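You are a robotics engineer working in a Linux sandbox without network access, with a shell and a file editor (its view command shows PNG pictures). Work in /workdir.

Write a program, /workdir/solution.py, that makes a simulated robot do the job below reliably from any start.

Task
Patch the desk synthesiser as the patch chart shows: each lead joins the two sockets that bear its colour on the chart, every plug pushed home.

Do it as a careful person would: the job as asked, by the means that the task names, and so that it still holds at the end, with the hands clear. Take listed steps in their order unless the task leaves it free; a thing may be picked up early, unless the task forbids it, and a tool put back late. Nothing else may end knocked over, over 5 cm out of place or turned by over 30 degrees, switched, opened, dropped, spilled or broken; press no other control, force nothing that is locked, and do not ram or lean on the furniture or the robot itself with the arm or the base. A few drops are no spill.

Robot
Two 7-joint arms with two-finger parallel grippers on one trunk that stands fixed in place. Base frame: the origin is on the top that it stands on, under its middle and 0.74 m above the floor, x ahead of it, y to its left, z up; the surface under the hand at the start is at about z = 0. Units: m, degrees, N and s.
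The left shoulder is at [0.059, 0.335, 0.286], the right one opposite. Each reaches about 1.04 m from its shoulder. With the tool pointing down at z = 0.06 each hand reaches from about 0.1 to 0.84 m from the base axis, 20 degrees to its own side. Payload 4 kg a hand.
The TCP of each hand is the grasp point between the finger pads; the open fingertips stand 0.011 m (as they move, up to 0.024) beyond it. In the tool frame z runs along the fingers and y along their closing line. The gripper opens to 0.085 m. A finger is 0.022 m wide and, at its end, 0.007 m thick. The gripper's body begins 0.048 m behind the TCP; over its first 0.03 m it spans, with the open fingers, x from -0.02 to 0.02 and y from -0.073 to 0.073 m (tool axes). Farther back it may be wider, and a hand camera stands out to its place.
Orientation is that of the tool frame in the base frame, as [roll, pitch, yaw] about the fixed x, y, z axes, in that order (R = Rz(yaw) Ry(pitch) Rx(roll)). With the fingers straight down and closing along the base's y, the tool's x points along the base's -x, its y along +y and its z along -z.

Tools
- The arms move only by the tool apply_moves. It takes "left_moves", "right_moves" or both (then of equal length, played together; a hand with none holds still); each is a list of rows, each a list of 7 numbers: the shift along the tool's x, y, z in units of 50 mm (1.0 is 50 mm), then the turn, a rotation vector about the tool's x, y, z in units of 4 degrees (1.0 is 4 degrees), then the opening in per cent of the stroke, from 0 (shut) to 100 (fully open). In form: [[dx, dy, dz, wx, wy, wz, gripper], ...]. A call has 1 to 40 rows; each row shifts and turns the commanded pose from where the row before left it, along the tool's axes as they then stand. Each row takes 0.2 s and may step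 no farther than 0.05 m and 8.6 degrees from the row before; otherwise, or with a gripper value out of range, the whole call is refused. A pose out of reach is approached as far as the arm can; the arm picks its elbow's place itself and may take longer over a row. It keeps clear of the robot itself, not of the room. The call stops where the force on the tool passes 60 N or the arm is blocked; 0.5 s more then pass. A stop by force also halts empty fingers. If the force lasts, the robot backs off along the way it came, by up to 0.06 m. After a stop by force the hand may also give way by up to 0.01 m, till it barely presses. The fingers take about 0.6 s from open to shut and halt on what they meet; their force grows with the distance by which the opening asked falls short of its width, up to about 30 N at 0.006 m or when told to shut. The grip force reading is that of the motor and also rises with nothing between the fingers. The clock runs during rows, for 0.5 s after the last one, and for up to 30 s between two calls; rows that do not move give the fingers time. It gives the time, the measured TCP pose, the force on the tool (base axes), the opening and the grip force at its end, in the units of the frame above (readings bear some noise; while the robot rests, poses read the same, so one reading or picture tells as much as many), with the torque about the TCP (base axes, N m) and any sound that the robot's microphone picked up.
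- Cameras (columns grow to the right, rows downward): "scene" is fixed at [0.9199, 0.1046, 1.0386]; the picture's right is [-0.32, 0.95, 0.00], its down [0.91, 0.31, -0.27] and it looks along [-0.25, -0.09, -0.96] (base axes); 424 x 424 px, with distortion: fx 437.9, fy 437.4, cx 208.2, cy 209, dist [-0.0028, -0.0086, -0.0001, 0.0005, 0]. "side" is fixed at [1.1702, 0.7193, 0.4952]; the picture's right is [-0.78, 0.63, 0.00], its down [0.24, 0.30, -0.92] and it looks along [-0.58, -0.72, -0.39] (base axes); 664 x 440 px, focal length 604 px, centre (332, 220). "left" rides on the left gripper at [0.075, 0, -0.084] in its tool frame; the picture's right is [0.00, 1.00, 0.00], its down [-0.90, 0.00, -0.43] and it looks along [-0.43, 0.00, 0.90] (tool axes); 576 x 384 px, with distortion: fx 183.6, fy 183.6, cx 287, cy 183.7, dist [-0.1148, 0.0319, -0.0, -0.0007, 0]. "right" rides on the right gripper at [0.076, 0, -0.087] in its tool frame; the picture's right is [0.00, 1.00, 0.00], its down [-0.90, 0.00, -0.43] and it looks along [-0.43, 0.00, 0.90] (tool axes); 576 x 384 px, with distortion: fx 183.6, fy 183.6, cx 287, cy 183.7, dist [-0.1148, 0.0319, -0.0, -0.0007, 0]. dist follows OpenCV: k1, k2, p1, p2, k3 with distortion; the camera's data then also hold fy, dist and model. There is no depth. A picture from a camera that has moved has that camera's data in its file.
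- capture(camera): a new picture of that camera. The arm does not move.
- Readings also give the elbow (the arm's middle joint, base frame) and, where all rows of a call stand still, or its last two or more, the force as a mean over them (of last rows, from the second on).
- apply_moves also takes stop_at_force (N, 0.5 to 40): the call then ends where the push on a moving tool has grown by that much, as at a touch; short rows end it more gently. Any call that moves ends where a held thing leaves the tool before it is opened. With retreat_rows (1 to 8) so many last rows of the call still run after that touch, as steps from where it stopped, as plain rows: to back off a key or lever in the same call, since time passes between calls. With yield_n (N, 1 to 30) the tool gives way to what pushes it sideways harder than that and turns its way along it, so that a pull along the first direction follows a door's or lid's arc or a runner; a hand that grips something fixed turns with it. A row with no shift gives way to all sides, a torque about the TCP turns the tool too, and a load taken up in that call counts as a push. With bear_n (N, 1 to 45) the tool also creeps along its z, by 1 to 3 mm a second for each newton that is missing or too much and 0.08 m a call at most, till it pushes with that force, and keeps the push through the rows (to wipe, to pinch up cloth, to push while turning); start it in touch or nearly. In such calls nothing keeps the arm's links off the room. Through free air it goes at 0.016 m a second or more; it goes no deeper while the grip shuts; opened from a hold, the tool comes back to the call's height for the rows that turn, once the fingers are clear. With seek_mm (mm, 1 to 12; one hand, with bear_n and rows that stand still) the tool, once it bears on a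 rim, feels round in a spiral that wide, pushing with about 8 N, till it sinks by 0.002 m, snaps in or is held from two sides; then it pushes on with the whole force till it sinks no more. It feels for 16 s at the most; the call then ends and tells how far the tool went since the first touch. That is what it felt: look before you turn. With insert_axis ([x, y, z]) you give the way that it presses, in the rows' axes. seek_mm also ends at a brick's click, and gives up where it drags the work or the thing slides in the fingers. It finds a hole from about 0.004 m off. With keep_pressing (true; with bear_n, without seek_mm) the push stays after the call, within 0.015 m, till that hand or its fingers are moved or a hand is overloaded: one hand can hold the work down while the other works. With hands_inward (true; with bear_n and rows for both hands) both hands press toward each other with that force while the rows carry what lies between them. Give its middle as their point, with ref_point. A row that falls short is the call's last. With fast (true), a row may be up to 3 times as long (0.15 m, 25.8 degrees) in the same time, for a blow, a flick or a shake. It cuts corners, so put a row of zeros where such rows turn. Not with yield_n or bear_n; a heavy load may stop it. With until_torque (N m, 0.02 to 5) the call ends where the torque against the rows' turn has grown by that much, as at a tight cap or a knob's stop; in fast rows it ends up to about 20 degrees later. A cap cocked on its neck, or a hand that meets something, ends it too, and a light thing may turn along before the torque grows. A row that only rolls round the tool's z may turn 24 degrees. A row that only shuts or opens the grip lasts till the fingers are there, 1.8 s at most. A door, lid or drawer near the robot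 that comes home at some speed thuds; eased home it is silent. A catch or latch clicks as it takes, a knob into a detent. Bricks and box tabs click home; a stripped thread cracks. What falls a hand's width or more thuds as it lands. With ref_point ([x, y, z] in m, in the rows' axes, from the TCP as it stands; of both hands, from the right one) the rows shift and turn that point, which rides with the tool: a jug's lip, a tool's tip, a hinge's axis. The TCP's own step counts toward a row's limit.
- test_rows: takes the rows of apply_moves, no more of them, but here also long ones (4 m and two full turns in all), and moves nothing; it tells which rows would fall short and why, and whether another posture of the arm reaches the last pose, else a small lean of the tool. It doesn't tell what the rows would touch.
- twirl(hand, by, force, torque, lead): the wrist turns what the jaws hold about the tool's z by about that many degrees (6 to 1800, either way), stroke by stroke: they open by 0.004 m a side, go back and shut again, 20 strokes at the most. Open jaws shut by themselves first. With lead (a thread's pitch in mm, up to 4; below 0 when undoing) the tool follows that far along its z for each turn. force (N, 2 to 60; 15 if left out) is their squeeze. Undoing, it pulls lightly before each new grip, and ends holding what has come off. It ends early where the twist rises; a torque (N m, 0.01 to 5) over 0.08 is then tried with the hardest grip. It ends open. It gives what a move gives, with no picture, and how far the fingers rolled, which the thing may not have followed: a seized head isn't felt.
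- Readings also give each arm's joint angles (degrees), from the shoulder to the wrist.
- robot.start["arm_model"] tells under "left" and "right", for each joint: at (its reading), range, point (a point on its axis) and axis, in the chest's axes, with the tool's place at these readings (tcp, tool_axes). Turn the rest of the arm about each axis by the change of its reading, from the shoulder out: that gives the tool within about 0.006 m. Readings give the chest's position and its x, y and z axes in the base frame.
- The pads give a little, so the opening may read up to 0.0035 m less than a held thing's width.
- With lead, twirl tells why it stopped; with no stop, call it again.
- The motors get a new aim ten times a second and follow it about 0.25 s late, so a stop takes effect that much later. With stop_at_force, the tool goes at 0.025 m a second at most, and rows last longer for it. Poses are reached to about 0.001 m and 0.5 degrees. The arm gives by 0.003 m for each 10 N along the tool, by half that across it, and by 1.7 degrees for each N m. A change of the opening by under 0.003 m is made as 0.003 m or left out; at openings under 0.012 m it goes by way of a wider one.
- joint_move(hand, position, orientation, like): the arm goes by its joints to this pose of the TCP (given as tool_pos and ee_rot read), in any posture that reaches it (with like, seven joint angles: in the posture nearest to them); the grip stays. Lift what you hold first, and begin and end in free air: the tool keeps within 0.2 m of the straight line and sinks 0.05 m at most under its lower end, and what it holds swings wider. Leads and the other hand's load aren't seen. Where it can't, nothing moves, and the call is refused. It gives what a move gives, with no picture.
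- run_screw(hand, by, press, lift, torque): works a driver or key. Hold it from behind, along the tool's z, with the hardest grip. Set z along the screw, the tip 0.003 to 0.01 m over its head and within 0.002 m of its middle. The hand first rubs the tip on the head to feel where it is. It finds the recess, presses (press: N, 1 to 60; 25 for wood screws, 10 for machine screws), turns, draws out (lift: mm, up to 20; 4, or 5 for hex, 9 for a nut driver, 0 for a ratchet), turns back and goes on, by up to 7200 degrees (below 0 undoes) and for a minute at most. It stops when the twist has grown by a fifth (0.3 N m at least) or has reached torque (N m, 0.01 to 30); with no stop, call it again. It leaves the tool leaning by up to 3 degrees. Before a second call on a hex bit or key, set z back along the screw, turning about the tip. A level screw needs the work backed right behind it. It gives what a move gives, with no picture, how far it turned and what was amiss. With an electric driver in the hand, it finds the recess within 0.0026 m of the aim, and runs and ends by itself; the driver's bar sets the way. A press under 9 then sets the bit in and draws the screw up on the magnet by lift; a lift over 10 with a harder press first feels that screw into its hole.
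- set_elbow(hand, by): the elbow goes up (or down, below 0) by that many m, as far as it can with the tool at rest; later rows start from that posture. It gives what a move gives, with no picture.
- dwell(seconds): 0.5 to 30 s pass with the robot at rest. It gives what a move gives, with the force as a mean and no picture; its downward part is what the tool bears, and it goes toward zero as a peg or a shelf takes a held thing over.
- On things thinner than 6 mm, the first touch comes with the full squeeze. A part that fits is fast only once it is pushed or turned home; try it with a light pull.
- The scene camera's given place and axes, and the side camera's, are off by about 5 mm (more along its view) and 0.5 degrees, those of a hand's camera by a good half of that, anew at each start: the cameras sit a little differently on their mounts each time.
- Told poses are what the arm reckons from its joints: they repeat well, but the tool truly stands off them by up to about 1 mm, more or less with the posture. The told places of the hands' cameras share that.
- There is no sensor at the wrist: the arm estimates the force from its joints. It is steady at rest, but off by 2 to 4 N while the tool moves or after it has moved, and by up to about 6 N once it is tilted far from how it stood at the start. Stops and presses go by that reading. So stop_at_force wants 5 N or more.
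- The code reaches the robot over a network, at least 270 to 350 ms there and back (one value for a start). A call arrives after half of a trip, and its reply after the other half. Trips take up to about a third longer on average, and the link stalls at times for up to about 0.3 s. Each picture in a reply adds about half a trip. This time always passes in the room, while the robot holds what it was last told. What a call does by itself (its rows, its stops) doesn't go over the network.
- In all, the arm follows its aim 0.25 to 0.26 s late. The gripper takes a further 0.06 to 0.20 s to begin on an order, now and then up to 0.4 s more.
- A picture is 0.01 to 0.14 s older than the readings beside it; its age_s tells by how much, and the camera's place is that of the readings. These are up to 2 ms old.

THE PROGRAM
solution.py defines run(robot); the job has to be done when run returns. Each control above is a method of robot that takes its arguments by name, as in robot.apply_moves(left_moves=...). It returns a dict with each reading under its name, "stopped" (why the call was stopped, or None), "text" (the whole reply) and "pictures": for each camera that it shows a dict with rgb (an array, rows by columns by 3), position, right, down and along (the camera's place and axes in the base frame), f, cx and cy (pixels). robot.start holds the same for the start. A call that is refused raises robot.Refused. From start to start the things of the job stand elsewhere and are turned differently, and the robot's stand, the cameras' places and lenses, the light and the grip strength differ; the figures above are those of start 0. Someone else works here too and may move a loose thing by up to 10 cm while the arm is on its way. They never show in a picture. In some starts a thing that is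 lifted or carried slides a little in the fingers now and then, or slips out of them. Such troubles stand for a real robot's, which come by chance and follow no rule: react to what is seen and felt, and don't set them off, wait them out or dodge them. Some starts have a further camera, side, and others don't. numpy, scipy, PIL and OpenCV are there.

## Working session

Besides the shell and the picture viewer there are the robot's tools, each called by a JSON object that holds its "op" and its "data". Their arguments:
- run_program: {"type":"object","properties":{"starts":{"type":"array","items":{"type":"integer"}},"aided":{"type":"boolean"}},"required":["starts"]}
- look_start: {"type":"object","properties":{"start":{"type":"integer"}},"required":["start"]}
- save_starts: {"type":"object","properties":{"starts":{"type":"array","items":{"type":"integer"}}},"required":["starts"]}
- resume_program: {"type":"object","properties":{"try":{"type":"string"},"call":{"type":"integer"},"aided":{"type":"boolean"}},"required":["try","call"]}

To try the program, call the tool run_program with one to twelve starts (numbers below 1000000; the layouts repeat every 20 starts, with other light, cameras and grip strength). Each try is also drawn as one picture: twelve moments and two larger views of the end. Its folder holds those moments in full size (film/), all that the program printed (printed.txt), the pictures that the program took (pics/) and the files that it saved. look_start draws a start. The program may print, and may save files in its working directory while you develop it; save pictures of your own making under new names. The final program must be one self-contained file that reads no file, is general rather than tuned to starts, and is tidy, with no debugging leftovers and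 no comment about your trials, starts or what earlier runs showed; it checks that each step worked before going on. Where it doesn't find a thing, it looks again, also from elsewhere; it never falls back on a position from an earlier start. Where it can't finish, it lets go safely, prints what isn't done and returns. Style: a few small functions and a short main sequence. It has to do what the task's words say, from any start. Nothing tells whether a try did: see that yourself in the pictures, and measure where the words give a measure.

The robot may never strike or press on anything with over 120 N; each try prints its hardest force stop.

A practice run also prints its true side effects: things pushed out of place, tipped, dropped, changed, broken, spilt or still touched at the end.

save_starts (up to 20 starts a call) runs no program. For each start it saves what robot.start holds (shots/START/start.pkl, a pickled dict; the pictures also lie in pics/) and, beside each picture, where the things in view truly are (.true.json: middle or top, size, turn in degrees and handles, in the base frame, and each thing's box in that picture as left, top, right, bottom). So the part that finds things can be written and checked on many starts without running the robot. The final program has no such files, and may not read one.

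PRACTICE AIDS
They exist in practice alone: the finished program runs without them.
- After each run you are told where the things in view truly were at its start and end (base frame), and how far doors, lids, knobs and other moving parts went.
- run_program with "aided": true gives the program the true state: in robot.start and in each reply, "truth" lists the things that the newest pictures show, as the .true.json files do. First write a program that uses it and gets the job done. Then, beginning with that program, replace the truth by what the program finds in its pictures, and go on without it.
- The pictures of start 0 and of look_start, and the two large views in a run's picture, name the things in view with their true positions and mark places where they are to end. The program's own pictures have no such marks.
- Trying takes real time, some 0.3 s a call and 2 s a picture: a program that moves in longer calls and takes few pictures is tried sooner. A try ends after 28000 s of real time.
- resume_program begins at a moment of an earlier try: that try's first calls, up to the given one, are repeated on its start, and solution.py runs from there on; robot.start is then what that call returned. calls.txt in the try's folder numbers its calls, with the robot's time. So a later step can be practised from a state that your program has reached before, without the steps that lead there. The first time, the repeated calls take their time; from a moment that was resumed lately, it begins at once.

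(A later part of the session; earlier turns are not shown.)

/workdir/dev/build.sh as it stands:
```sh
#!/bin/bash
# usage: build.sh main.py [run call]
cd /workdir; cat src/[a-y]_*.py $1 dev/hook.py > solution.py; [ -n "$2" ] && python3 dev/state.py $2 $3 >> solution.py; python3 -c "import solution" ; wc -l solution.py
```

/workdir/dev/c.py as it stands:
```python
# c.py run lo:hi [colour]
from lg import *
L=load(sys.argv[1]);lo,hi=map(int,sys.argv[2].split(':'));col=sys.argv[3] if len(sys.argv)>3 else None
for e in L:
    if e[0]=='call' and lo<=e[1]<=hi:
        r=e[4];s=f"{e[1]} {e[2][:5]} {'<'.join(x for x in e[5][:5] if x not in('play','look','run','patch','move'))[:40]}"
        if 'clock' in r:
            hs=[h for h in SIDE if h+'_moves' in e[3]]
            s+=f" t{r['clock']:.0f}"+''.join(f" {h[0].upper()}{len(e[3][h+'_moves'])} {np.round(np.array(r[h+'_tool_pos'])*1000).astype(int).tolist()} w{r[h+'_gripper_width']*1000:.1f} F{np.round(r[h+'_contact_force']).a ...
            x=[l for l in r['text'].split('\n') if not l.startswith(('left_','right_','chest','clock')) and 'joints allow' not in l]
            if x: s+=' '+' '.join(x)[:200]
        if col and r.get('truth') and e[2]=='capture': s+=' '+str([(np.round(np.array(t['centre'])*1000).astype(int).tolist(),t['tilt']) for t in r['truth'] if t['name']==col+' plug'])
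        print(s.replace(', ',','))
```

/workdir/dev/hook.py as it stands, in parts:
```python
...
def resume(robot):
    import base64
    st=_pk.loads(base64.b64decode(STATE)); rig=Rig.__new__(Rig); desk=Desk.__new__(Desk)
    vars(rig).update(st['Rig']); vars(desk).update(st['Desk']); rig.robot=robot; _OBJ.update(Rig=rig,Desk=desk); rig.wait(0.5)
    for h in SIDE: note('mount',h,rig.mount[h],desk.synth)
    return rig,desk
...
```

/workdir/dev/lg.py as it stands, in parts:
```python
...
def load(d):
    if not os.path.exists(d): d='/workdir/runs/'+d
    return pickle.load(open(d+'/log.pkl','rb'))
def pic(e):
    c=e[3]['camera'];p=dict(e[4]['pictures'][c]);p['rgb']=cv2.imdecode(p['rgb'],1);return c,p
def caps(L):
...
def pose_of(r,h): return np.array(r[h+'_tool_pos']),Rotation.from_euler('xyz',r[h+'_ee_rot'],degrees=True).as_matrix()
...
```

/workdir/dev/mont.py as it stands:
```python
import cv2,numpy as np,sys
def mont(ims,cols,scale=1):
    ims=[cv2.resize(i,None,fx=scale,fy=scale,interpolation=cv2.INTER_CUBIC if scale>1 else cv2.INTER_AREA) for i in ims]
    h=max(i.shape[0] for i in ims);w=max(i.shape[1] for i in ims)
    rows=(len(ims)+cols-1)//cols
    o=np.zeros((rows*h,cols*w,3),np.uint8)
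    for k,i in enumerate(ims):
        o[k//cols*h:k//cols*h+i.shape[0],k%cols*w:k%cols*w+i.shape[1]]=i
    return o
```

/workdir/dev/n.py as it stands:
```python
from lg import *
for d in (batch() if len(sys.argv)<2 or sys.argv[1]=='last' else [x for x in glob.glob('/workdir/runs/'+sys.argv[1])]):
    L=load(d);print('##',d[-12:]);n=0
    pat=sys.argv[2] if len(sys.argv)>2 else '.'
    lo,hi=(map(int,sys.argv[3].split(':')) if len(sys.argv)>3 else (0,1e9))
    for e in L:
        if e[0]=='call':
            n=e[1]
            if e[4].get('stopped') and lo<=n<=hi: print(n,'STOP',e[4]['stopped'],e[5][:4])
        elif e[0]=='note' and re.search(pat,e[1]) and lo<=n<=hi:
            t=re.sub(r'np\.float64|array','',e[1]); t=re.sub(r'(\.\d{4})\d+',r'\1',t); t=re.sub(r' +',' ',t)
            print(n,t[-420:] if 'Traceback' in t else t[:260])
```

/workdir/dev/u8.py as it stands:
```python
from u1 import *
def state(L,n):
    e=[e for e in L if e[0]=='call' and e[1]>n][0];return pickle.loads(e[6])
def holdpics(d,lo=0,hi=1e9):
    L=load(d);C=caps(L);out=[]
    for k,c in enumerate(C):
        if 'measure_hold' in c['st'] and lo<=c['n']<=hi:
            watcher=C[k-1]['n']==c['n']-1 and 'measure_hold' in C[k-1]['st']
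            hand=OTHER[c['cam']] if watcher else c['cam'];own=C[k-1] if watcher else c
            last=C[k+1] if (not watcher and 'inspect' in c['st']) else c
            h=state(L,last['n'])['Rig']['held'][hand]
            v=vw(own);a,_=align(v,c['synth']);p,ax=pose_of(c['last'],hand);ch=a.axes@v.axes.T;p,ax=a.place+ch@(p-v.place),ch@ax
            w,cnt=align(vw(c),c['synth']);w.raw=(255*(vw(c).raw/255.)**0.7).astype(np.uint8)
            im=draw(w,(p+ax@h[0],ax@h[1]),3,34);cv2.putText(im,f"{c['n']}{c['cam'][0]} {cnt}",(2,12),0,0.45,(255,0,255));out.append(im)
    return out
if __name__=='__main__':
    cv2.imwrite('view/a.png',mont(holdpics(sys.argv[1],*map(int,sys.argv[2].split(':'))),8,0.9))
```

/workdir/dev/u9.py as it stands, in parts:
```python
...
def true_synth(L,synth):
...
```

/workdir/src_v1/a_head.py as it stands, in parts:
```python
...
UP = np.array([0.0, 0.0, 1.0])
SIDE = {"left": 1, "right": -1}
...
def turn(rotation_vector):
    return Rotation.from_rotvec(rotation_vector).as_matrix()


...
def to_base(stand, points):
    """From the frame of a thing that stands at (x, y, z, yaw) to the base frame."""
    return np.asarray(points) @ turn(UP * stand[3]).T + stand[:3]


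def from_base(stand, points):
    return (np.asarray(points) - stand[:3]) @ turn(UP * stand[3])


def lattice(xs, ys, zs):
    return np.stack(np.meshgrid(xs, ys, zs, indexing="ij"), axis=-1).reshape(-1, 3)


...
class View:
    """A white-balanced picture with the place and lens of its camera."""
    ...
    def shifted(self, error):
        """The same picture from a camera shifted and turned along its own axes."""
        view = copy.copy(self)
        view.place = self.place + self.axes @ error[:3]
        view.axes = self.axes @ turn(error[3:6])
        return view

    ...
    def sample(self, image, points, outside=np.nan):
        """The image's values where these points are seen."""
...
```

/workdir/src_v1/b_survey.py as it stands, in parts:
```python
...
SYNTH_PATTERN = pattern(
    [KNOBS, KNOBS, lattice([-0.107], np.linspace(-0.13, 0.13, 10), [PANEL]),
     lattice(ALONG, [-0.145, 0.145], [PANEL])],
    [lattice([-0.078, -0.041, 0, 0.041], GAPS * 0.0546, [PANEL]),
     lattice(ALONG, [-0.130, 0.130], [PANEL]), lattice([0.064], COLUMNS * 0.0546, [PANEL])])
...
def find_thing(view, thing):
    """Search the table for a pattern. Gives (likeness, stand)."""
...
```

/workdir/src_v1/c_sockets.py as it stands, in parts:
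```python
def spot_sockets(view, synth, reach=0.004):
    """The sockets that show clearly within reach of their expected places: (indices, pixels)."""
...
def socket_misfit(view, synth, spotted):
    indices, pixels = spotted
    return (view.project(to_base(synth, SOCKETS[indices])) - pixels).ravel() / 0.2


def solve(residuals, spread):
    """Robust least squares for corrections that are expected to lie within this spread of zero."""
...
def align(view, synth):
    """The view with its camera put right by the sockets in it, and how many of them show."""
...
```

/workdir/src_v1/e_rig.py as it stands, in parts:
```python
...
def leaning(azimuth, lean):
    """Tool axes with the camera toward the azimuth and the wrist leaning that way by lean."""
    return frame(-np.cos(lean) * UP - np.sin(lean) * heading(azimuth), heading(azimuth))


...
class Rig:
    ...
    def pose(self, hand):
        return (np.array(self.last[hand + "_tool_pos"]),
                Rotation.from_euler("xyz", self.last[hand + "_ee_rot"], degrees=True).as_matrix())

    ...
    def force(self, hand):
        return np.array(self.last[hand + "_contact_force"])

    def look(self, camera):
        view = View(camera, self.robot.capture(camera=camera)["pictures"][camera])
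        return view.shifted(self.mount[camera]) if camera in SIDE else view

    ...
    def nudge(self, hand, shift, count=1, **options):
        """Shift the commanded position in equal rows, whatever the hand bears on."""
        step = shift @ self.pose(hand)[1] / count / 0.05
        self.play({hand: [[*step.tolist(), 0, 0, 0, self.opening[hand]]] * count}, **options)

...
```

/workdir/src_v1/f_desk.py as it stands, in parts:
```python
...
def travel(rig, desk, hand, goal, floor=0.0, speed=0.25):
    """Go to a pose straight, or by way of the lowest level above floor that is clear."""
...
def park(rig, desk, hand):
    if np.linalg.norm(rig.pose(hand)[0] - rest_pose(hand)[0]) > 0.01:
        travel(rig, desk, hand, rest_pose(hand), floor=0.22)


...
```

View /workdir/view/a.png

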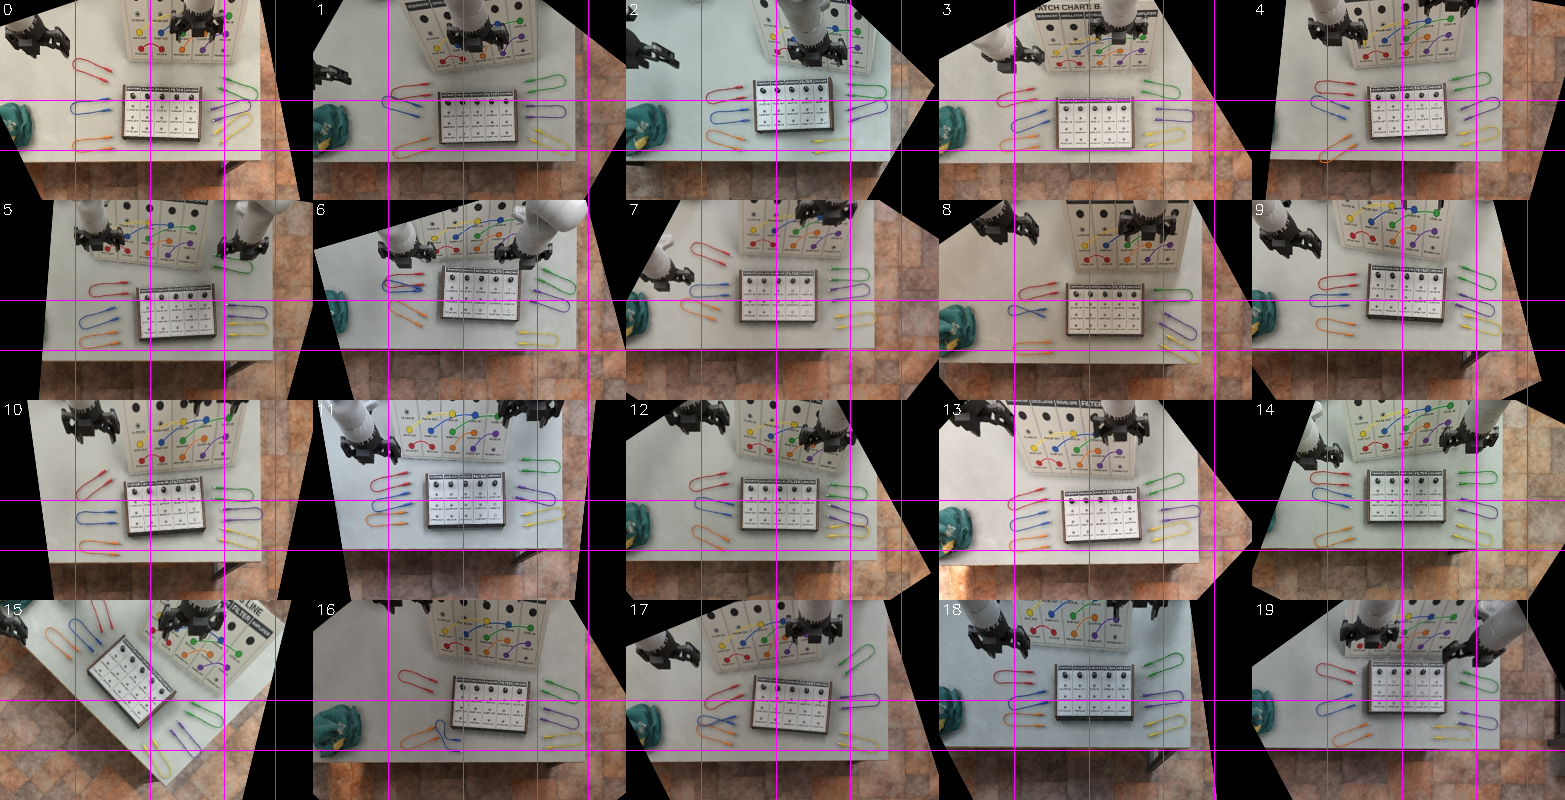

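```bash
cd /workdir && cat > dev/w4.py <<'EOF'
from u9 import *
def fit_mounts(views, synth):
    def placed(x):
        return [view.shifted(x[:6] if view.camera=='left' else x[6:12]) for view in views], synth + x[12:]
    x = np.zeros(16)
    for reach in (0.02, 0.008, 0.002):
        spotted = [spot_sockets(view, placed(x)[1], reach) for view in placed(x)[0]]
        def misfit(x):
            vs,st=placed(x)
            return np.concatenate([socket_misfit(v,st,s) for v,s in zip(vs,spotted)])
        x = solve(misfit, ([0.003, 0.003, 0.005] + [0.006] * 3)*2 + [0.03, 0.03, 0.001, 0.1])
    return x,np.sqrt(np.mean(misfit(x)**2))*0.2
for d in ('018_start0','018_start7','018_start3','018_start4','018_start5','018_start2'):
    L=load(d);C=caps(L);ts=true_synth(L,C[-1]['synth'])
    views=[View(*pic(c['e'])) for c in C if 'calibrate' in c['st']]
    s0=find_thing(View(*pic(C[0]['e'])),SYNTH_PATTERN)[1]
    x,rms=fit_mounts(views,s0);st=s0+x[12:]
    print(d,'true',ts,'old',C[-1]['synth'],'joint',st,round(rms,2));print('  ',x[:6],C[-1]['mount']['left']);print('  ',x[6:12],C[-1]['mount']['right'])
    for h in SIDE:
        E=[];E0=[]
        for k,c in enumerate(C):
            if 'find_hole' in c['st'] and c['cam']==h and C[k-1]['n']==c['n']-2:
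                p,ax=pose_of(c['last'],h);tip=p+ax@[0.014,0,0.044]
                for out,m,s in ((E,x[:6] if h=='left' else x[6:12],st),(E0,c['mount'][h],c['synth'])):
                    v=View(*pic(c['e'])).shifted(m);a,n=align(v,s);ch=a.axes@v.axes.T
                    out.append(np.r_[(a.place+ch@(tip-v.place)-tip)*1000,Rotation.from_matrix(ch).as_rotvec()*1000,n].round(1).tolist())
        for a,b in zip(E,E0): print('     ',h[0],a,b)
EOF
python3 dev/w4.py
```

```text
018_start0 true [ 0.591   0.0587  0.     -0.039 ] old [ 0.5914  0.058   0.0005 -0.0347] joint [ 0.5918  0.0587 -0.0006 -0.0367] 0.2
   [-0.003  -0.002  -0.0102 -0.0045 -0.0101 -0.0017] [-0.0028 -0.0017 -0.0103 -0.0043 -0.0106 -0.0022]
   [-0.0005  0.0014 -0.0039 -0.0042 -0.0033  0.0042] [-0.0011  0.0016 -0.0049 -0.0064 -0.0019  0.0025]
      l [-0.1, -0.1, 0.5, 2.5, -0.8, 4.3, 12.0] [-0.9, -0.6, 1.4, 2.8, -0.9, 6.7, 12.0]
      l [0.0, -0.1, -0.2, -0.4, -1.2, 5.1, 9.0] [-0.4, -0.6, 0.7, 0.2, -1.2, 8.7, 9.0]
      l [-0.4, -0.3, -0.1, 2.6, -1.3, 4.7, 8.0] [-0.8, -1.0, 0.7, 3.1, -1.3, 6.2, 8.0]
      l [0.6, -0.3, 0.0, 3.1, 2.0, -0.2, 7.0] [-0.2, -1.0, 0.9, 3.3, 1.9, 2.0, 7.0]
      l [-1.0, 0.5, 0.2, 0.8, 2.0, 4.8, 4.0] [-1.5, -0.1, 1.0, 0.5, 2.0, 4.0, 4.0]
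      r [0.8, -0.4, -0.2, 2.6, -0.1, 2.4, 9.0] [0.3, 0.0, 0.1, 1.8, 1.5, 2.9, 9.0]
      r [0.3, 0.2, -0.2, 3.2, -4.6, 2.0, 11.0] [0.8, 0.2, 0.1, 4.0, -2.1, 2.5, 11.0]
      r [0.3, -0.3, 0.0, 2.1, -4.3, 0.4, 8.0] [0.4, -0.3, 0.3, 1.7, -2.5, -0.1, 8.0]
      r [0.1, -0.3, -0.3, 0.2, -2.6, -3.6, 7.0] [0.4, -0.4, 0.0, 1.3, -0.8, -1.5, 7.0]
018_start7 true [ 0.5178  0.0081  0.     -0.0094] old [ 0.5171  0.0079  0.0003 -0.0032] joint [ 0.5175  0.0081  0.0002 -0.0085] 0.26
   [ 0.0035 -0.0001  0.0007 -0.0043 -0.0045  0.0046] [ 0.0036  0.0004  0.0007 -0.0028 -0.0051  0.0047]
   [ 0.0017 -0.001   0.0009  0.0015  0.001   0.0015] [ 0.0009 -0.002   0.0006 -0.0035  0.0051 -0.002 ]
      l [-0.3, -0.2, 0.4, 3.5, -0.4, 6.0, 11.0] [-1.3, -0.3, 0.2, 2.1, -1.2, 11.0, 11.0]
      l [0.2, -0.4, 0.4, -1.8, -3.3, -0.6, 11.0] [-0.0, -0.2, 0.2, -2.1, -4.1, 5.4, 11.0]
      l [0.4, -0.3, 0.1, 0.2, -1.5, 3.3, 9.0] [-0.4, -0.4, -0.1, 0.2, -2.7, 9.0, 9.0]
      r [1.0, -0.2, 0.1, 3.5, -3.2, 0.3, 9.0] [0.1, 0.2, 0.4, 1.0, 0.4, 0.8, 9.0]
      r [0.2, 0.4, -0.1, 5.3, -5.8, 1.4, 10.0] [0.4, 1.1, 0.1, 1.8, -1.5, 2.2, 10.0]
      r [0.5, -0.5, -0.0, 1.3, -7.2, -0.5, 8.0] [0.3, -0.2, 0.3, 1.1, -2.2, -0.1, 8.0]
018_start3 true None old [ 0.6076  0.0136 -0.0001  0.0198] joint [0.6102 0.013  0.0011 0.0069] 0.57
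   [ 0.0008  0.0014 -0.0009 -0.0031 -0.0024 -0.0021] [ 0.0007  0.0016 -0.0004 -0.001  -0.0021 -0.0034]
   [-0.0005  0.003  -0.0061  0.0037 -0.0054  0.0093] [-0.0022 -0.0024 -0.0061 -0.0127  0.0068  0.001 ]
      l [-0.0, -0.1, 0.3, 1.8, -1.1, 3.8, 15.0] [-4.3, 0.7, -0.7, 1.6, -3.2, 14.7, 15.0]
      l [-0.1, -1.0, 0.8, -1.7, -2.3, 1.3, 9.0] [-2.0, 0.7, -0.1, -2.6, -4.1, 12.6, 9.0]
      l [-0.3, -0.3, 0.8, 0.5, -0.9, 3.7, 6.0] [-3.6, 0.6, -0.5, -1.6, -2.4, 11.5, 6.0]
      r [1.3, -1.3, -2.4, 6.7, -8.3, 3.5, 9.0] [-1.4, 0.3, -0.7, -2.3, 2.8, 1.7, 9.0]
      r [0.7, -1.8, -2.3, 2.1, -9.1, 1.0, 10.0] [0.9, -0.2, -0.8, -0.3, 3.1, 0.4, 12.0]
018_start4 true None old [0.5781 0.0191 0.0007 0.0641] joint [0.5781 0.0192 0.0002 0.0621] 0.2
   [-0.0031  0.0002  0.0005 -0.0014 -0.0012 -0.0039] [-0.003  -0.0005  0.0004 -0.0044 -0.0024 -0.002 ]
   [ 0.0006 -0.0005  0.0021 -0.0055 -0.0011  0.0005] [ 0.0006 -0.      0.0019 -0.005  -0.0007 -0.001 ]
      l [-1.1, -0.3, 0.5, 4.7, -0.3, 4.4, 12.0] [-0.8, -0.4, 1.0, 2.8, 2.2, 7.3, 12.0]
018_start5 true None old [ 0.5869  0.113  -0.0013  0.0516] joint [0.5878 0.1123 0.0004 0.0541] 0.47
   [ 0.0012 -0.0003  0.0027 -0.0049 -0.0011 -0.0019] [ 0.0013  0.0007  0.0028 -0.0013 -0.0006 -0.0045]
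   [ 0.0007  0.0015  0.0002 -0.0022 -0.0072 -0.0001] [ 0.0016 -0.0013  0.0007 -0.0077 -0.0087  0.0007]
      l [-1.1, -0.4, 1.1, 2.2, -0.5, 4.6, 12.0] [-2.2, 0.5, -0.9, 1.5, -4.0, 1.4, 12.0]
      r [0.3, -0.9, -0.4, 2.3, -5.0, 1.4, 9.0] [0.2, -0.6, -0.1, -2.8, -0.6, 0.7, 9.0]
018_start2 true None old [0.5527 0.0709 0.0001 0.0469] joint [0.5529 0.0708 0.0001 0.0412] 0.31
   [-0.0001 -0.      0.0026 -0.0036 -0.0024  0.0025] [-0.0005 -0.0009  0.0036 -0.0046 -0.0036  0.0044]
   [ 0.0041 -0.0001 -0.0033 -0.0055 -0.0009  0.0012] [ 0.0042 -0.0003 -0.0035 -0.0069  0.001  -0.0037]
```

```bash
cd /workdir && cat > dev/w5.py <<'EOF'
from u9 import *
def fit_mounts(views, synth, loose=True):
    n=len(views)
    def placed(x):
        return [view.shifted(x[:6] if view.camera=='left' else x[6:12]).shifted(x[16+6*k:22+6*k]) for k,view in enumerate(views)], synth + x[12:16]
    x = np.zeros(16+6*n)
    for reach in (0.02, 0.008, 0.002):
        spotted = [spot_sockets(view, placed(x)[1], reach) for view in placed(x)[0]]
        def misfit(x):
            vs,st=placed(x)
            return np.concatenate([socket_misfit(v,st,s) for v,s in zip(vs,spotted)])
        x = solve(misfit, ([0.003, 0.003, 0.005] + [0.006] * 3)*2 + [0.03, 0.03, 0.001, 0.1]+([0.0005]*3+[0.0015]*3 if loose else [1e-7]*6)*n)
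    return x,np.sqrt(np.mean(misfit(x)**2))*0.2
def mid(v,pose):
    ys=np.arange(-0.016,0.01601,0.0001)
    g=v.sample(v.rgb.mean(2),lattice([0.011],ys,np.arange(0.0,0.02,0.001))@pose[1].T+pose[0],0).reshape(len(ys),-1)
    e=np.gradient(np.log(g+0.05),axis=0)
    sc=[-(e[c-110:c+111]*e[c-110:c+111][::-1]).sum()/ (e[c-110:c+111]**2).sum() for c in range(120,201)]
    return (np.argmax(sc)-40)/10,round(float(max(sc)),2)
if __name__=='__main__':
  for d in ('018_start0','018_start7','018_start3','018_start4','018_start5','018_start2'):
    L=load(d);C=caps(L)
    views=[View(*pic(c['e'])) for c in C if 'calibrate' in c['st']]
    s0=find_thing(View(*pic(C[0]['e'])),SYNTH_PATTERN)[1]
    x,rms=fit_mounts(views,s0);st=s0+x[12:16];x1,_=fit_mounts(views,s0,False)
    print(d,st,round(rms,2),x[:12]);print(np.round(x[16:].reshape(-1,6)[:,:3].T*1000,1))
    for h in SIDE:
        sl=slice(0,6) if h=='left' else slice(6,12)
        cs=[c for c in C if 'measure_hold' in c['st'] and c['cam']==h and c['last'][h+'_gripper_width']<0.011][:8]
        for nm,m in (('none',np.zeros(6)),('old',C[-1]['mount'][h]),('joint',x1[sl]),('loose',x[sl])):
            r=[mid(View(*pic(c['e'])).shifted(m),pose_of(c['last'],h)) for c in cs]
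            print('   ',h[0],nm,[a for a,b in r],[b for a,b in r] if nm=='loose' else '')
EOF
time python3 dev/w5.py | sed 's/np.float64//g; s/[()]//g'
```

```text
018_start0 [ 0.5918  0.0587 -0.0005 -0.0348] 0.11 [-0.0032 -0.0018 -0.0105 -0.0041 -0.0082 -0.0031 -0.001   0.0007 -0.0041 -0.0083  0.0002  0.0033]
[[ 0.1  0.1 -0.1 -0.1 -0.1 -0.2  0.1  0.2 -0.1 -0.1]
 [ 0.2 -0.1  0.  -0.1 -0.1 -0.1 -0.   0.2 -0.2  0.1]
 [-0.4  0.   0.   0.1  0.1 -0.4  0.1  0.4  0.2 -0.2]]
    l none [4.0, 4.0, 4.0, 4.0, 3.9, 3.7, 4.0, 3.9] 
    l old [0.3, 0.5, 0.8, 0.4, 0.2, 0.1, 0.6, 0.2] 
    l joint [0.1, 0.3, 0.7, 0.3, 0.1, -0.1, 0.5, 0.0] 
    l loose [0.2, 0.4, 0.8, 0.4, 0.2, 0.0, 0.6, 0.1] [0.76, 0.76, 0.8, 0.76, 0.79, 0.84, 0.82, 0.79]
    r none [1.9, 1.8, 1.5, 1.6, 1.7, 2.0, 1.6, 2.0] 
    r old [0.5, 0.4, 0.1, 0.3, 0.3, 0.6, 0.3, 0.6] 
    r joint [0.9, 0.8, 0.5, 0.7, 0.7, 1.0, 0.7, 1.0] 
    r loose [0.9, 0.7, 0.4, 0.6, 0.7, 1.0, 0.6, 0.9] [0.65, 0.65, 0.7, 0.71, 0.63, 0.73, 0.76, 0.72]
018_start7 [ 0.5174  0.0081  0.0001 -0.006 ] 0.13 [ 0.0033 -0.0002  0.0006 -0.0041 -0.0021  0.0026  0.0011 -0.0021  0.0011 -0.0037  0.0046  0.0001]
[[ 0.3  0.1  0.  -0.4  0.   0.1  0.   0.1  0.1 -0.3]
 [ 0.3  0.   0.  -0.2 -0.1 -0.1  0.   0.1 -0.2  0.1]
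 [-0.3  0.1 -0.2  0.1  0.3 -0.1  0.1  0.1  0.1 -0.1]]
    l none [-3.3, -3.8, -3.0, -2.9, -2.9, -3.1, -3.3, -2.8] 
    l old [-0.3, -0.8, -0.1, 0.1, 0.1, -0.1, -0.3, 0.1] 
    l joint [-0.3, -0.8, -0.1, 0.1, 0.1, -0.1, -0.3, 0.2] 
    l loose [-0.3, -0.8, 0.0, 0.1, 0.1, -0.1, -0.2, 0.2] [0.61, 0.69, 0.58, 0.59, 0.79, 0.58, 0.62, 0.66]
    r none [-1.7, -0.7, -0.7, -0.9, -1.4, -1.6, -1.1, -0.7] 
    r old [-0.2, 0.7, 0.7, 0.6, 0.1, -0.1, 0.4, 0.8] 
    r joint [0.0, 1.0, 1.0, 0.8, 0.4, 0.2, 0.6, 1.0] 
    r loose [-0.1, 0.9, 0.9, 0.7, 0.3, 0.0, 0.5, 1.2] [0.73, 0.72, 0.66, 0.65, 0.7, 0.64, 0.54, 0.55]
018_start3 [0.609  0.0134 0.0007 0.0104] 0.14 [ 0.0011  0.0005 -0.0012 -0.0032  0.0004 -0.005  -0.0014 -0.0007 -0.0059 -0.009   0.0009  0.0073]
[[ 0.5  0.5  0.1 -0.5 -0.7  0.7  0.4  0.1 -0.2 -1.1]
 [ 0.5  0.2 -0.  -0.3 -0.3 -0.1 -0.1  0.  -0.1  0.2]
 [ 0.3  0.2 -0.2 -0.4  0.1 -0.5  0.2  0.1  0.1  0. ]]
    l none [-0.4, 0.2, -0.1, -0.4, -0.7, 0.1, 0.0, 0.1] 
    l old [0.2, 0.8, 0.4, 0.1, -0.2, 0.5, 0.5, 0.6] 
    l joint [0.2, 0.8, 0.4, 0.2, -0.1, 0.6, 0.6, 0.7] 
    l loose [0.9, 1.5, 1.1, 0.9, 0.6, 1.3, 1.2, 1.4] [0.5, 0.62, 0.47, 0.6, 0.51, 0.49, 0.57, 0.54]
    r none [0.5, 1.0, 0.7, 1.2, 0.8, 1.2, 0.4, 0.8] 
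    r old [-0.7, -0.3, -0.6, -0.2, -0.5, -0.1, -0.9, -0.6] 
    r joint [-0.8, -0.2, -0.6, -0.1, -0.6, -0.2, -1.0, -0.6] 
    r loose [-0.8, -0.3, -0.7, -0.2, -0.6, -0.2, -1.0, -0.6] [0.72, 0.75, 0.84, 0.84, 0.85, 0.78, 0.84, 0.87]
018_start4 [0.578  0.0193 0.0003 0.062 ] 0.13 [-0.0033  0.0001  0.0002 -0.0025  0.0004 -0.0035  0.0006 -0.0005  0.0021 -0.0051 -0.0008  0.001 ]
[[-0.1 -0.1  0.  -0.1  0.2 -0.2 -0.   0.1  0.1  0. ]
 [ 0.2 -0.  -0.   0.  -0.2  0.  -0.  -0.1 -0.1  0.2]
 [-0.3 -0.   0.   0.1  0.3  0.   0.   0.3 -0.  -0.3]]
    l none [3.7, 3.7, 3.7, 3.6] 
    l old [0.5, 0.4, 0.5, 0.4] 
    l joint [0.6, 0.5, 0.6, 0.5] 
    l loose [0.5, 0.5, 0.5, 0.4] [0.62, 0.65, 0.66, 0.61]
    r none [0.3, 0.7] 
    r old [0.9, 1.2] 
    r joint [0.8, 1.1] 
    r loose [0.8, 1.1] [0.86, 0.81]
018_start5 [0.5875 0.1125 0.0005 0.0565] 0.22 [ 0.0012  0.0003  0.0023 -0.0009  0.0009 -0.0037  0.0011  0.0006 -0.0001 -0.0064 -0.0054 -0.0029]
[[ 0.3  0.4  0.1 -0.4 -0.3  0.5  0.2 -0.2 -0.3 -0.3]
 [ 0.3  0.1 -0.  -0.1 -0.2 -0.1 -0.2  0.   0.2  0.1]
 [-0.1  0.1  0.1 -0.1 -0.  -0.2  0.2 -0.   0.2 -0.2]]
    l none [-1.8, -1.2, -0.7, -1.4] 
    l old [-0.5, 0.1, 0.6, -0.1] 
    l joint [-0.7, -0.1, 0.4, -0.3] 
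    l loose [-0.4, 0.2, 0.7, 0.0] [0.72, 0.79, 0.66, 0.69]
    r none [-0.7, 0.2, 0.0, 0.3] 
    r old [0.0, 0.8, 0.6, 0.9] 
    r joint [-0.8, 0.1, -0.2, 0.1] 
    r loose [-0.1, 0.7, 0.5, 0.8] [0.78, 0.75, 0.72, 0.83]
018_start2 [0.553  0.0709 0.0002 0.0442] 0.17 [-0.0003 -0.0002  0.0023 -0.0043  0.0003  0.0001  0.0043  0.0001 -0.0033 -0.0053 -0.0002 -0.0019]
[[ 0.1  0.1 -0.2 -0.1  0.2  0.1 -0.1  0.2  0.1 -0.1]
 [ 0.3  0.2 -0.3 -0.  -0.1  0.1 -0.1 -0.1 -0.1  0.1]
 [-0.3  0.2 -0.1 -0.1  0.3 -0.1  0.1  0.2  0.1 -0.3]]
    l none [1.4] 
    l old [0.4] 
    l joint [1.0] 
    l loose [1.1] [0.8]
    r none [2.2] 
    r old [-0.4] 
    r joint [-0.8] 
    r loose [-0.5] [0.74]
real	1m16.974s
user	2m10.061s
sys	0m0.145s
```

```bash
cd /workdir && cat > dev/w6.py <<'EOF'
from w5 import *
for d in ('018_start7','018_start5'):
    L=load(d);C=caps(L)
    print(C[5]['e'][4].keys(),{k:v for k,v in C[5]['e'][4]['pictures'][C[5]['cam']].items() if k!='rgb'})
    for h in SIDE:
        S=L[0][1];p=dict(S['pictures'][h]);p['rgb']=cv2.imdecode(p['rgb'],1);v0=View(h,p);p0,a0=pose_of(S,h)
        off=(v0.place-p0)@a0;rot=a0.T@v0.axes
        for c in [c for c in C if 'measure_hold' in c['st'] and c['cam']==h and c['last'][h+'_gripper_width']<0.011][:9]:
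            v=View(*pic(c['e']));p,a=pose_of(c['last'],h)
            a2=v.axes@rot.T;p2=v.place-a2@off
            print(h,c['n'],((p2-p)@a*1000).round(1),(Rotation.from_matrix(a.T@a2).as_rotvec()*1000).round(1),mid(v.shifted(c['mount'][h]),(p,a)),mid(v.shifted(c['mount'][h]),(p2,a2)))
EOF
python3 dev/w6.py | sed 's/np.float64//g; s/[()]//g'
```

```text
dict_keys['stopped', 'text', 'taken', 'truth', 'pictures'] {'position': array[0.4296, 0.0337, 0.1572], 'right': array[ 0.4192,  0.9079, -0.0026], 'down': array[ 0.447 , -0.2039,  0.871 ], 'along': array[ 0.7903, -0.3663, -0.4913], 'f': 183.6, 'cx': 287.0, 'cy': 183.7, 'fy': 183.6, 'dist': array[-0.1148,  0.0319, -0.    , -0.0007,  0.    ], 'model': 'radial', 'age_s': 0.044}
left 69 [ 0.2 -0.7 -0.8] [ 0.1  1.1 -0.6] -0.3, 0.63 0.3, 0.62
left 71 [-0.1 -1.2 -0.5] [1.1 1.1 0.2] -0.8, 0.69 0.4, 0.7
left 75 [-0.3 -0.4 -0.6] [-0.9  0.5 -0.3] -0.1, 0.59 0.3, 0.57
left 77 [-0.  -0.2 -0.4] [-0.9  0.6  0.1] 0.1, 0.61 0.3, 0.61
left 194 [-0.  -0.2 -0.6] [-0.1  0.2  0.1] 0.1, 0.8 0.3, 0.8
left 196 [ 0.2 -0.5 -0.3] [0.1 0.6 0.4] -0.1, 0.59 0.4, 0.6
left 200 [ 0.9 -0.8 -0.6] [0.5 1.5 0.7] -0.3, 0.62 0.6, 0.62
left 202 [ 0.6 -0.3 -0.5] [-0.2  2.  -0.4] 0.1, 0.66 0.4, 0.67
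left 303 [ 0.  -0.3 -0.9] [0.4 0.4 0.1] 0.0, 0.76 0.3, 0.77
right 68 [ 0.  -0.6  0.1] [-0.5  1.3  0.1] -0.2, 0.73 0.4, 0.73
right 72 [-0.2  0.4  0.4] [-0.2  0.2 -0.8] 0.7, 0.72 0.4, 0.72
right 100 [-0.5  0.3 -0.1] [-0.5  0.3 -0.9] 0.7, 0.67 0.4, 0.68
right 102 [-0.3  0.1 -0.1] [-0.9  0.3  0. ] 0.6, 0.63 0.4, 0.66
right 193 [-0.3 -0.3 -0.1] [-1.2  0.  -0.7] 0.1, 0.68 0.4, 0.69
right 197 [-0.6 -0.5 -0.6] [-0.2 -0.1 -1.4] -0.1, 0.63 0.4, 0.62
right 237 [-0.4 -0.1 -0.2] [-0.1  0.5 -0.2] 0.4, 0.54 0.5, 0.53
right 239 [-0.4  0.3  0.1] [-0.4  0.2 -0.1] 0.8, 0.54 0.7, 0.54
right 302 [ 0.1 -0.1 -0.3] [-1.9  0.9 -0.8] 0.3, 0.57 0.4, 0.57
dict_keys['stopped', 'text', 'taken', 'truth', 'pictures'] {'position': array[0.4938, 0.1293, 0.1566], 'right': array[ 0.372 ,  0.9282, -0.0021], 'down': array[ 0.4569, -0.1812,  0.8708], 'along': array[ 0.808 , -0.325 , -0.4916], 'f': 183.6, 'cx': 287.0, 'cy': 183.7, 'fy': 183.6, 'dist': array[-0.1148,  0.0319, -0.    , -0.0007,  0.    ], 'model': 'radial', 'age_s': 0.028}
left 69 [-0.  -0.4 -0.2] [0.8 1.9 0.6] -0.5, 0.71 -0.1, 0.72
left 71 [0.  0.2 0.2] [-1.3 -6.7  1.1] 0.1, 0.78 -0.1, 0.78
left 75 [-0.4  0.7  0.4] [0.4 1.  0.8] 0.6, 0.68 -0.1, 0.67
left 77 [0.  0.  0.2] [0.5 0.6 0.8] -0.1, 0.69 -0.1, 0.7
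right 68 [-0.3 -0.4 -0.4] [0.6 0.8 0.4] 0.0, 0.77 0.4, 0.78
right 72 [-0.2  0.5 -0.5] [ 0.3 -0.9 -1.3] 0.8, 0.75 0.4, 0.73
right 101 [-0.1  0.2 -0.5] [ 1.  -0.1 -1.1] 0.6, 0.7 0.4, 0.71
right 103 [ 0.1  0.5 -0.1] [ 0.2  1.5 -1. ] 0.9, 0.81 0.4, 0.81
```

```bash
cd /workdir && cat > dev/w7.py <<'EOF'
from w5 import *
for d in ('018_start3',):
    L=load(d);calls={e[1]:e for e in L if e[0]=='call'}
    for h in SIDE:
        S=L[0][1];p=dict(S['pictures'][h]);p['rgb']=cv2.imdecode(p['rgb'],1);v0=View(h,p);p0,a0=pose_of(S,h)
        off=(v0.place-p0)@a0;rot=a0.T@v0.axes
        for n,e in calls.items():
            if e[2]=='capture' and e[3]['camera']==h and 'calibrate' in e[5]:
                v=View(*pic(e));a2=v.axes@rot.T;p2=v.place-a2@off
                pm,am=pose_of(calls[n-2][4],h);pd,ad=pose_of(calls[n-1][4],h)
                print(h,n,'move->dwell',((pd-pm)*1000).round(1),(Rotation.from_matrix(am.T@ad).as_rotvec()*1000).round(1),'dwell->pic',((p2-pd)*1000).round(1),(Rotation.from_matrix(ad.T@a2).as_rotvec()*1000).round(1),e[4]['pictures'][h]['age_s'])
    # idle hand over consecutive calls
    for h in SIDE:
      for n in (66,110,300):
        print(h,[ (np.round(1000*(pose_of(calls[k][4],h)[0]-pose_of(calls[n][4],h)[0]),1).tolist()) for k in range(n,n+7) if k in calls and 'clock' in calls[k][4] and 'clock' in calls[n][4]][:6])
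EOF
python3 dev/w7.py 2>&1| sed 's/np.float64//g; s/[()]//g'
```

```text
left 6 move->dwell [0.  0.3 0.1] [ 1.7 -0.  -0. ] dwell->pic [ 0.1 -0.5  0.2] [-3.6 -0.3 -0.3] 0.109
left 9 move->dwell [0.2 0.3 0.4] [ 1.6 -0.  -1.7] dwell->pic [ 0.1 -0.5 -0.1] [-2.  -0.1  1.5] 0.112
left 12 move->dwell [-0.3 -0.5 -0.4] [-0.2  0.  -1.7] dwell->pic [ 0.1 -0.3 -0. ] [-1.4 -0.   1.3] 0.104
left 15 move->dwell [ 0.1  0.2 -0.1] [ 0.   1.7 -0. ] dwell->pic [ 0.2 -0.  -0.2] [-0.7 -1.  -0.1] 0.129
left 18 move->dwell [0.1 0.1 0. ] [ 0.7  0.  -1.4] dwell->pic [-0.3  0.5 -0.1] [-1.2 -0.6 -0.8] 0.11
right 23 move->dwell [ 0.1 -0.1  0.3] [-1.7 -0.   0. ] dwell->pic [ 0.5 -0.4  0.1] [ 0.6 -2.2  1.1] 0.095
right 26 move->dwell [0.  0.  0.1] [0. 0. 0.] dwell->pic [0.6 0.1 0.4] [0.1 0.3 1.7] 0.101
right 29 move->dwell [-0.2  0.  -0.1] [ 0.1 -0.   1.7] dwell->pic [-0.   0.3  0. ] [ 0.   1.  -0.1] 0.106
right 32 move->dwell [ 0.3 -0.2  0.3] [0.7 1.8 1.6] dwell->pic [ 0.1  0.1 -0.1] [-1.5  0.6  0.9] 0.099
right 35 move->dwell [ 0.1 -0.2  0.1] [-0.7 -0.   1.4] dwell->pic [-0.3  0.1  0.2] [-1.5  0.4  0.4] 0.112
left [[0.0, 0.0, 0.0], [51.5, 17.6, -28.1], [-39.5, -29.5, -51.7]]
left [[0.0, 0.0, 0.0], [0.0, 0.1, 0.0], [0.0, 0.1, 0.0], [0.0, 0.1, 0.0], [-0.1, 0.1, 0.0], [-0.1, 0.1, 0.0]]
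left []
right [[0.0, 0.0, 0.0], [6.7, 29.8, -49.2], [16.3, -18.2, -26.8]]
right [[0.0, 0.0, 0.0], [-0.1, 0.3, -1.0], [0.4, -0.7, -2.2], [0.4, -0.9, -1.2], [-0.4, -1.8, -6.7], [-0.4, -1.8, -7.7]]
right []
```

```bash
cd /workdir && cat dev/state.py; cat > dev/m6.py <<'EOF'
def run(robot):
    rig,desk=resume(robot)
    h='right'; rig.opening[h]=0
    R=turn(UP*desk.synth[3])
    pose=(to_base(desk.synth,[0.04,-0.185,0.045]),leaning(desk.synth[3]+np.pi+1.57,0.5))
    travel(rig,desk,h,pose,floor=0.15)
    f0=rig.force(h)
    for k in range(12):
        rig.nudge(h,R@[0,0.004,0],2)
        print(np.round(from_base(desk.synth,rig.pose(h)[0])*1000,1),np.round(rig.force(h)-f0))
        if np.linalg.norm(rig.force(h)-f0)>22: break
    rig.nudge(h,R@[0,-0.04,0],4)
    park(rig,desk,h)
    print(desk.synth,find_thing(rig.look('scene'),SYNTH_PATTERN))
EOF
dev/build.sh dev/m6.py 018_start0 37; python3 - <<'EOF'
import sys;sys.path.insert(0,'dev')
from lg import *
for d in ('012_start0','012_start4','014_start3','014_start4'):
    L=load(d);print(d,[(e[1],h,e[4][h+'_gripper_width']) for e in L if e[0]=='call' and 'clock' in e[4] for h in SIDE if e[4][h+'_gripper_width']<0.008][:4])
L=load('018_start0');print(find_thing(View(*pic(caps(L)[0]['e'])),SYNTH_PATTERN))
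EOF
```

```text
from lg import *
import base64
L=load(sys.argv[1]);n=int(sys.argv[2])
e=[e for e in L if e[0]=='call' and e[1]>=n][:2][-1]
print(f"\nSTATE={base64.b64encode(e[6])!r}\n")
1090 solution.py
012_start0 [(64, 'right', 0.0056)]
012_start4 [(78, 'left', 0.0)]
014_start3 [(62, 'right', 0.0)]
014_start4 [(47, 'left', 0.0), (48, 'left', 0.0)]
(np.float64(0.9148796634883523), array([ 0.5913,  0.0489,  0.    , -0.0404]))
```

{"op": "resume_program", "data": {"try": "018_start0", "call": 37}}

```text
start 0: the program ran to its end; ended at 79 s after 2 calls; force stops 0; side effects: none; picture: runs/019_start0/film.png
truly, at the start (base frame, m): red patch lead middle [0.371, -0.239, 0.002]; red plug middle [0.427, -0.167, 0.005], turned 165.0 degrees; red plug middle [0.386, -0.149, 0.005], turned 158.0 degrees; yellow patch lead middle [0.6, 0.36, 0.002]; yellow plug middle [0.668, 0.299, 0.005], turned -137.0 degrees; yellow plug middle [0.632, 0.274, 0.005], turned -142.0 degrees; blue patch lead middle [0.531, -0.249, 0.002]; blue plug middle [0.543, -0.158, 0.005], turned 1.0 degrees; blue plug middle [0.499, -0.164, 0.005], turned -170.0 degrees; green patch lead middle [0.473, 0.385, 0.002]; green plug middle [0.462, 0.295, 0.005], turned 162.0 degrees; green plug middle [0.42, 0.311, 0.005], turned -126.0 degrees; orange patch lead middle [0.681, -0.242, 0.002]; orange plug middle [0.694, -0.151, 0.005], turned -171.0 degrees; orange plug middle [0.651, -0.156, 0.005], turned -173.0 degrees; purple patch lead middle [0.537, 0.352, 0.002]
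truly, at the end (base frame, m): red patch lead middle [0.371, -0.239, 0.002]; red plug middle [0.427, -0.167, 0.005], turned 165.0 degrees; red plug middle [0.386, -0.149, 0.005], turned 158.0 degrees; yellow patch lead middle [0.6, 0.36, 0.002]; yellow plug middle [0.668, 0.299, 0.005], turned -137.0 degrees; yellow plug middle [0.632, 0.274, 0.005], turned -142.0 degrees; blue patch lead middle [0.531, -0.249, 0.002]; blue plug middle [0.543, -0.158, 0.005], turned 1.0 degrees; blue plug middle [0.499, -0.164, 0.005], turned -170.0 degrees; green patch lead middle [0.473, 0.385, 0.002]; green plug middle [0.462, 0.295, 0.005], turned 162.0 degrees; green plug middle [0.42, 0.311, 0.005], turned -126.0 degrees; orange patch lead middle [0.681, -0.242, 0.002]; orange plug middle [0.694, -0.151, 0.005], turned -171.0 degrees; orange plug middle [0.651, -0.156, 0.005], turned -173.0 degrees; purple patch lead middle [0.537, 0.352, 0.002]
et where it was sent")
<run_path>.Trouble: a hand did not get where it was sent
```

```bash
cd /workdir && python3 dev/c.py 019_start0 0:5 x q; python3 dev/n.py 019_start0; python3 dev/c.py 018_start0 35:40 x q
```

```text
1 dwell wait<resume<<module> t72
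2 apply travel t79 R38 [598,-202,178] w0.0 F[-1,0,2] q[-23,95,-132,80,90,111,175] right hand out of reach,approached as far as the arm can: row 28 (row 28: joint 7 at its end (1 is at the shoulder); short by 0.013 m and 6.0 degrees)
## s/019_start0
1 mount left [-0.0028, -0.0017, -0.0103, -0.0043, -0.0106, -0.0022] [0.5914, 0.058, 0.0005, -0.0347]
1 mount right [-0.0011, 0.0016, -0.0049, -0.0064, -0.0019, 0.0025] [0.5914, 0.058, 0.0005, -0.0347]
2 085, in run
 try: _run(_Spy(robot))
 ~~~~^^^^^^^^^^^^^
 File "solution.py", line 1043, in run
 travel(rig,desk,h,pose,floor=0.15)
 ~~~~~~^^^^^^^^^^^^^^^^^^^^^^^^^^^^
 File "solution.py", line 577, in travel
 rig.move({hand: stop}, speed)
 ~~~~~~~~^^^^^^^^^^^^^^^^^^^^^
 File "solution.py", line 502, in move
 raise Trouble("a hand did not get where it was sent")
<run_path>.Trouble: a hand did not get where it was sent

2 real 7 cpu 0
35 captu calibrate<survey []
36 apply travel<park<calibrate t64 R4 [612,78,220] w85.2 F[3,0,2] q[15,44,-48,83,67,46,116]
37 apply travel<park<calibrate t70 R27 [482,-500,300] w85.2 F[0,0,2] q[-52,27,-46,81,19,80,99]
38 captu likely_places<pick_up<take_both []
39 apply travel<look_down<pick_up t74 L8 [537,326,151] w85.2 F[0,0,0] q[-15,34,-24,93,16,56,78]
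40 apply travel<look_down<pick_up t75 L4 [538,327,120] w85.2 F[2,1,0] q[-15,37,-23,95,17,52,77]
```

```bash
cd /workdir && sed -i 's/np.pi+1.57,0.5/np.pi-1.57,-0.4/' dev/m6.py && dev/build.sh dev/m6.py 018_start0 37
```

```text
1090 solution.py
```

{"op": "resume_program", "data": {"try": "018_start0", "call": 37}}

```text
start 0: the program ran to its end; ended at 95 s after 15 calls; force stops 0; side effects: none; picture: runs/020_start0/film.png
truly, at the start (base frame, m): red patch lead middle [0.371, -0.239, 0.002]; red plug middle [0.427, -0.167, 0.005], turned 165.0 degrees; red plug middle [0.386, -0.149, 0.005], turned 158.0 degrees; yellow patch lead middle [0.6, 0.36, 0.002]; yellow plug middle [0.668, 0.299, 0.005], turned -137.0 degrees; yellow plug middle [0.632, 0.274, 0.005], turned -142.0 degrees; blue patch lead middle [0.531, -0.249, 0.002]; blue plug middle [0.543, -0.158, 0.005], turned 1.0 degrees; blue plug middle [0.499, -0.164, 0.005], turned -170.0 degrees; green patch lead middle [0.473, 0.385, 0.002]; green plug middle [0.462, 0.295, 0.005], turned 162.0 degrees; green plug middle [0.42, 0.311, 0.005], turned -126.0 degrees; orange patch lead middle [0.681, -0.242, 0.002]; orange plug middle [0.694, -0.151, 0.005], turned -171.0 degrees; orange plug middle [0.651, -0.156, 0.005], turned -173.0 degrees; purple patch lead middle [0.537, 0.352, 0.002]
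truly, at the end (base frame, m): red patch lead middle [0.371, -0.239, 0.002]; red plug middle [0.427, -0.167, 0.005], turned 165.0 degrees; red plug middle [0.386, -0.149, 0.005], turned 158.0 degrees; yellow patch lead middle [0.6, 0.36, 0.002]; yellow plug middle [0.668, 0.299, 0.005], turned -137.0 degrees; yellow plug middle [0.632, 0.274, 0.005], turned -142.0 degrees; blue patch lead middle [0.531, -0.249, 0.002]; blue plug middle [0.543, -0.158, 0.005], turned 1.0 degrees; blue plug middle [0.499, -0.164, 0.005], turned -170.0 degrees; green patch lead middle [0.473, 0.385, 0.002]; green plug middle [0.462, 0.295, 0.005], turned 162.0 degrees; green plug middle [0.42, 0.311, 0.005], turned -126.0 degrees; orange patch lead middle [0.681, -0.242, 0.002]; orange plug middle [0.694, -0.151, 0.005], turned -171.0 degrees; orange plug middle [0.651, -0.156, 0.005], turned -173.0 degrees; purple patch lead middle [0.537, 0.352, 0.002]
[  40.5 -181.    44.5] [-2. -0.  0.]
[  40.7 -177.    45. ] [-2. -0. -1.]
[  41.  -172.9   45. ] [-2. -0. -2.]
[  40.9 -169.3   45.2] [-1. -1. -2.]
[  41.  -169.3   45.3] [-2. -6. -1.]
[  41.  -169.2   45.4] [ -5. -12.   1.]
[  41.  -169.1   45.5] [ -6. -16.   2.]
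[  41.  -169.    45.6] [ -7. -22.   3.]
[ 5.91423737e-01  5.80470157e-02  4.63277207e-04 -3.47044582e-02] (np.float64(0.9154074089406683), array([ 0.59125277,  0.04915872,  0.        , -0.03979655]))
```

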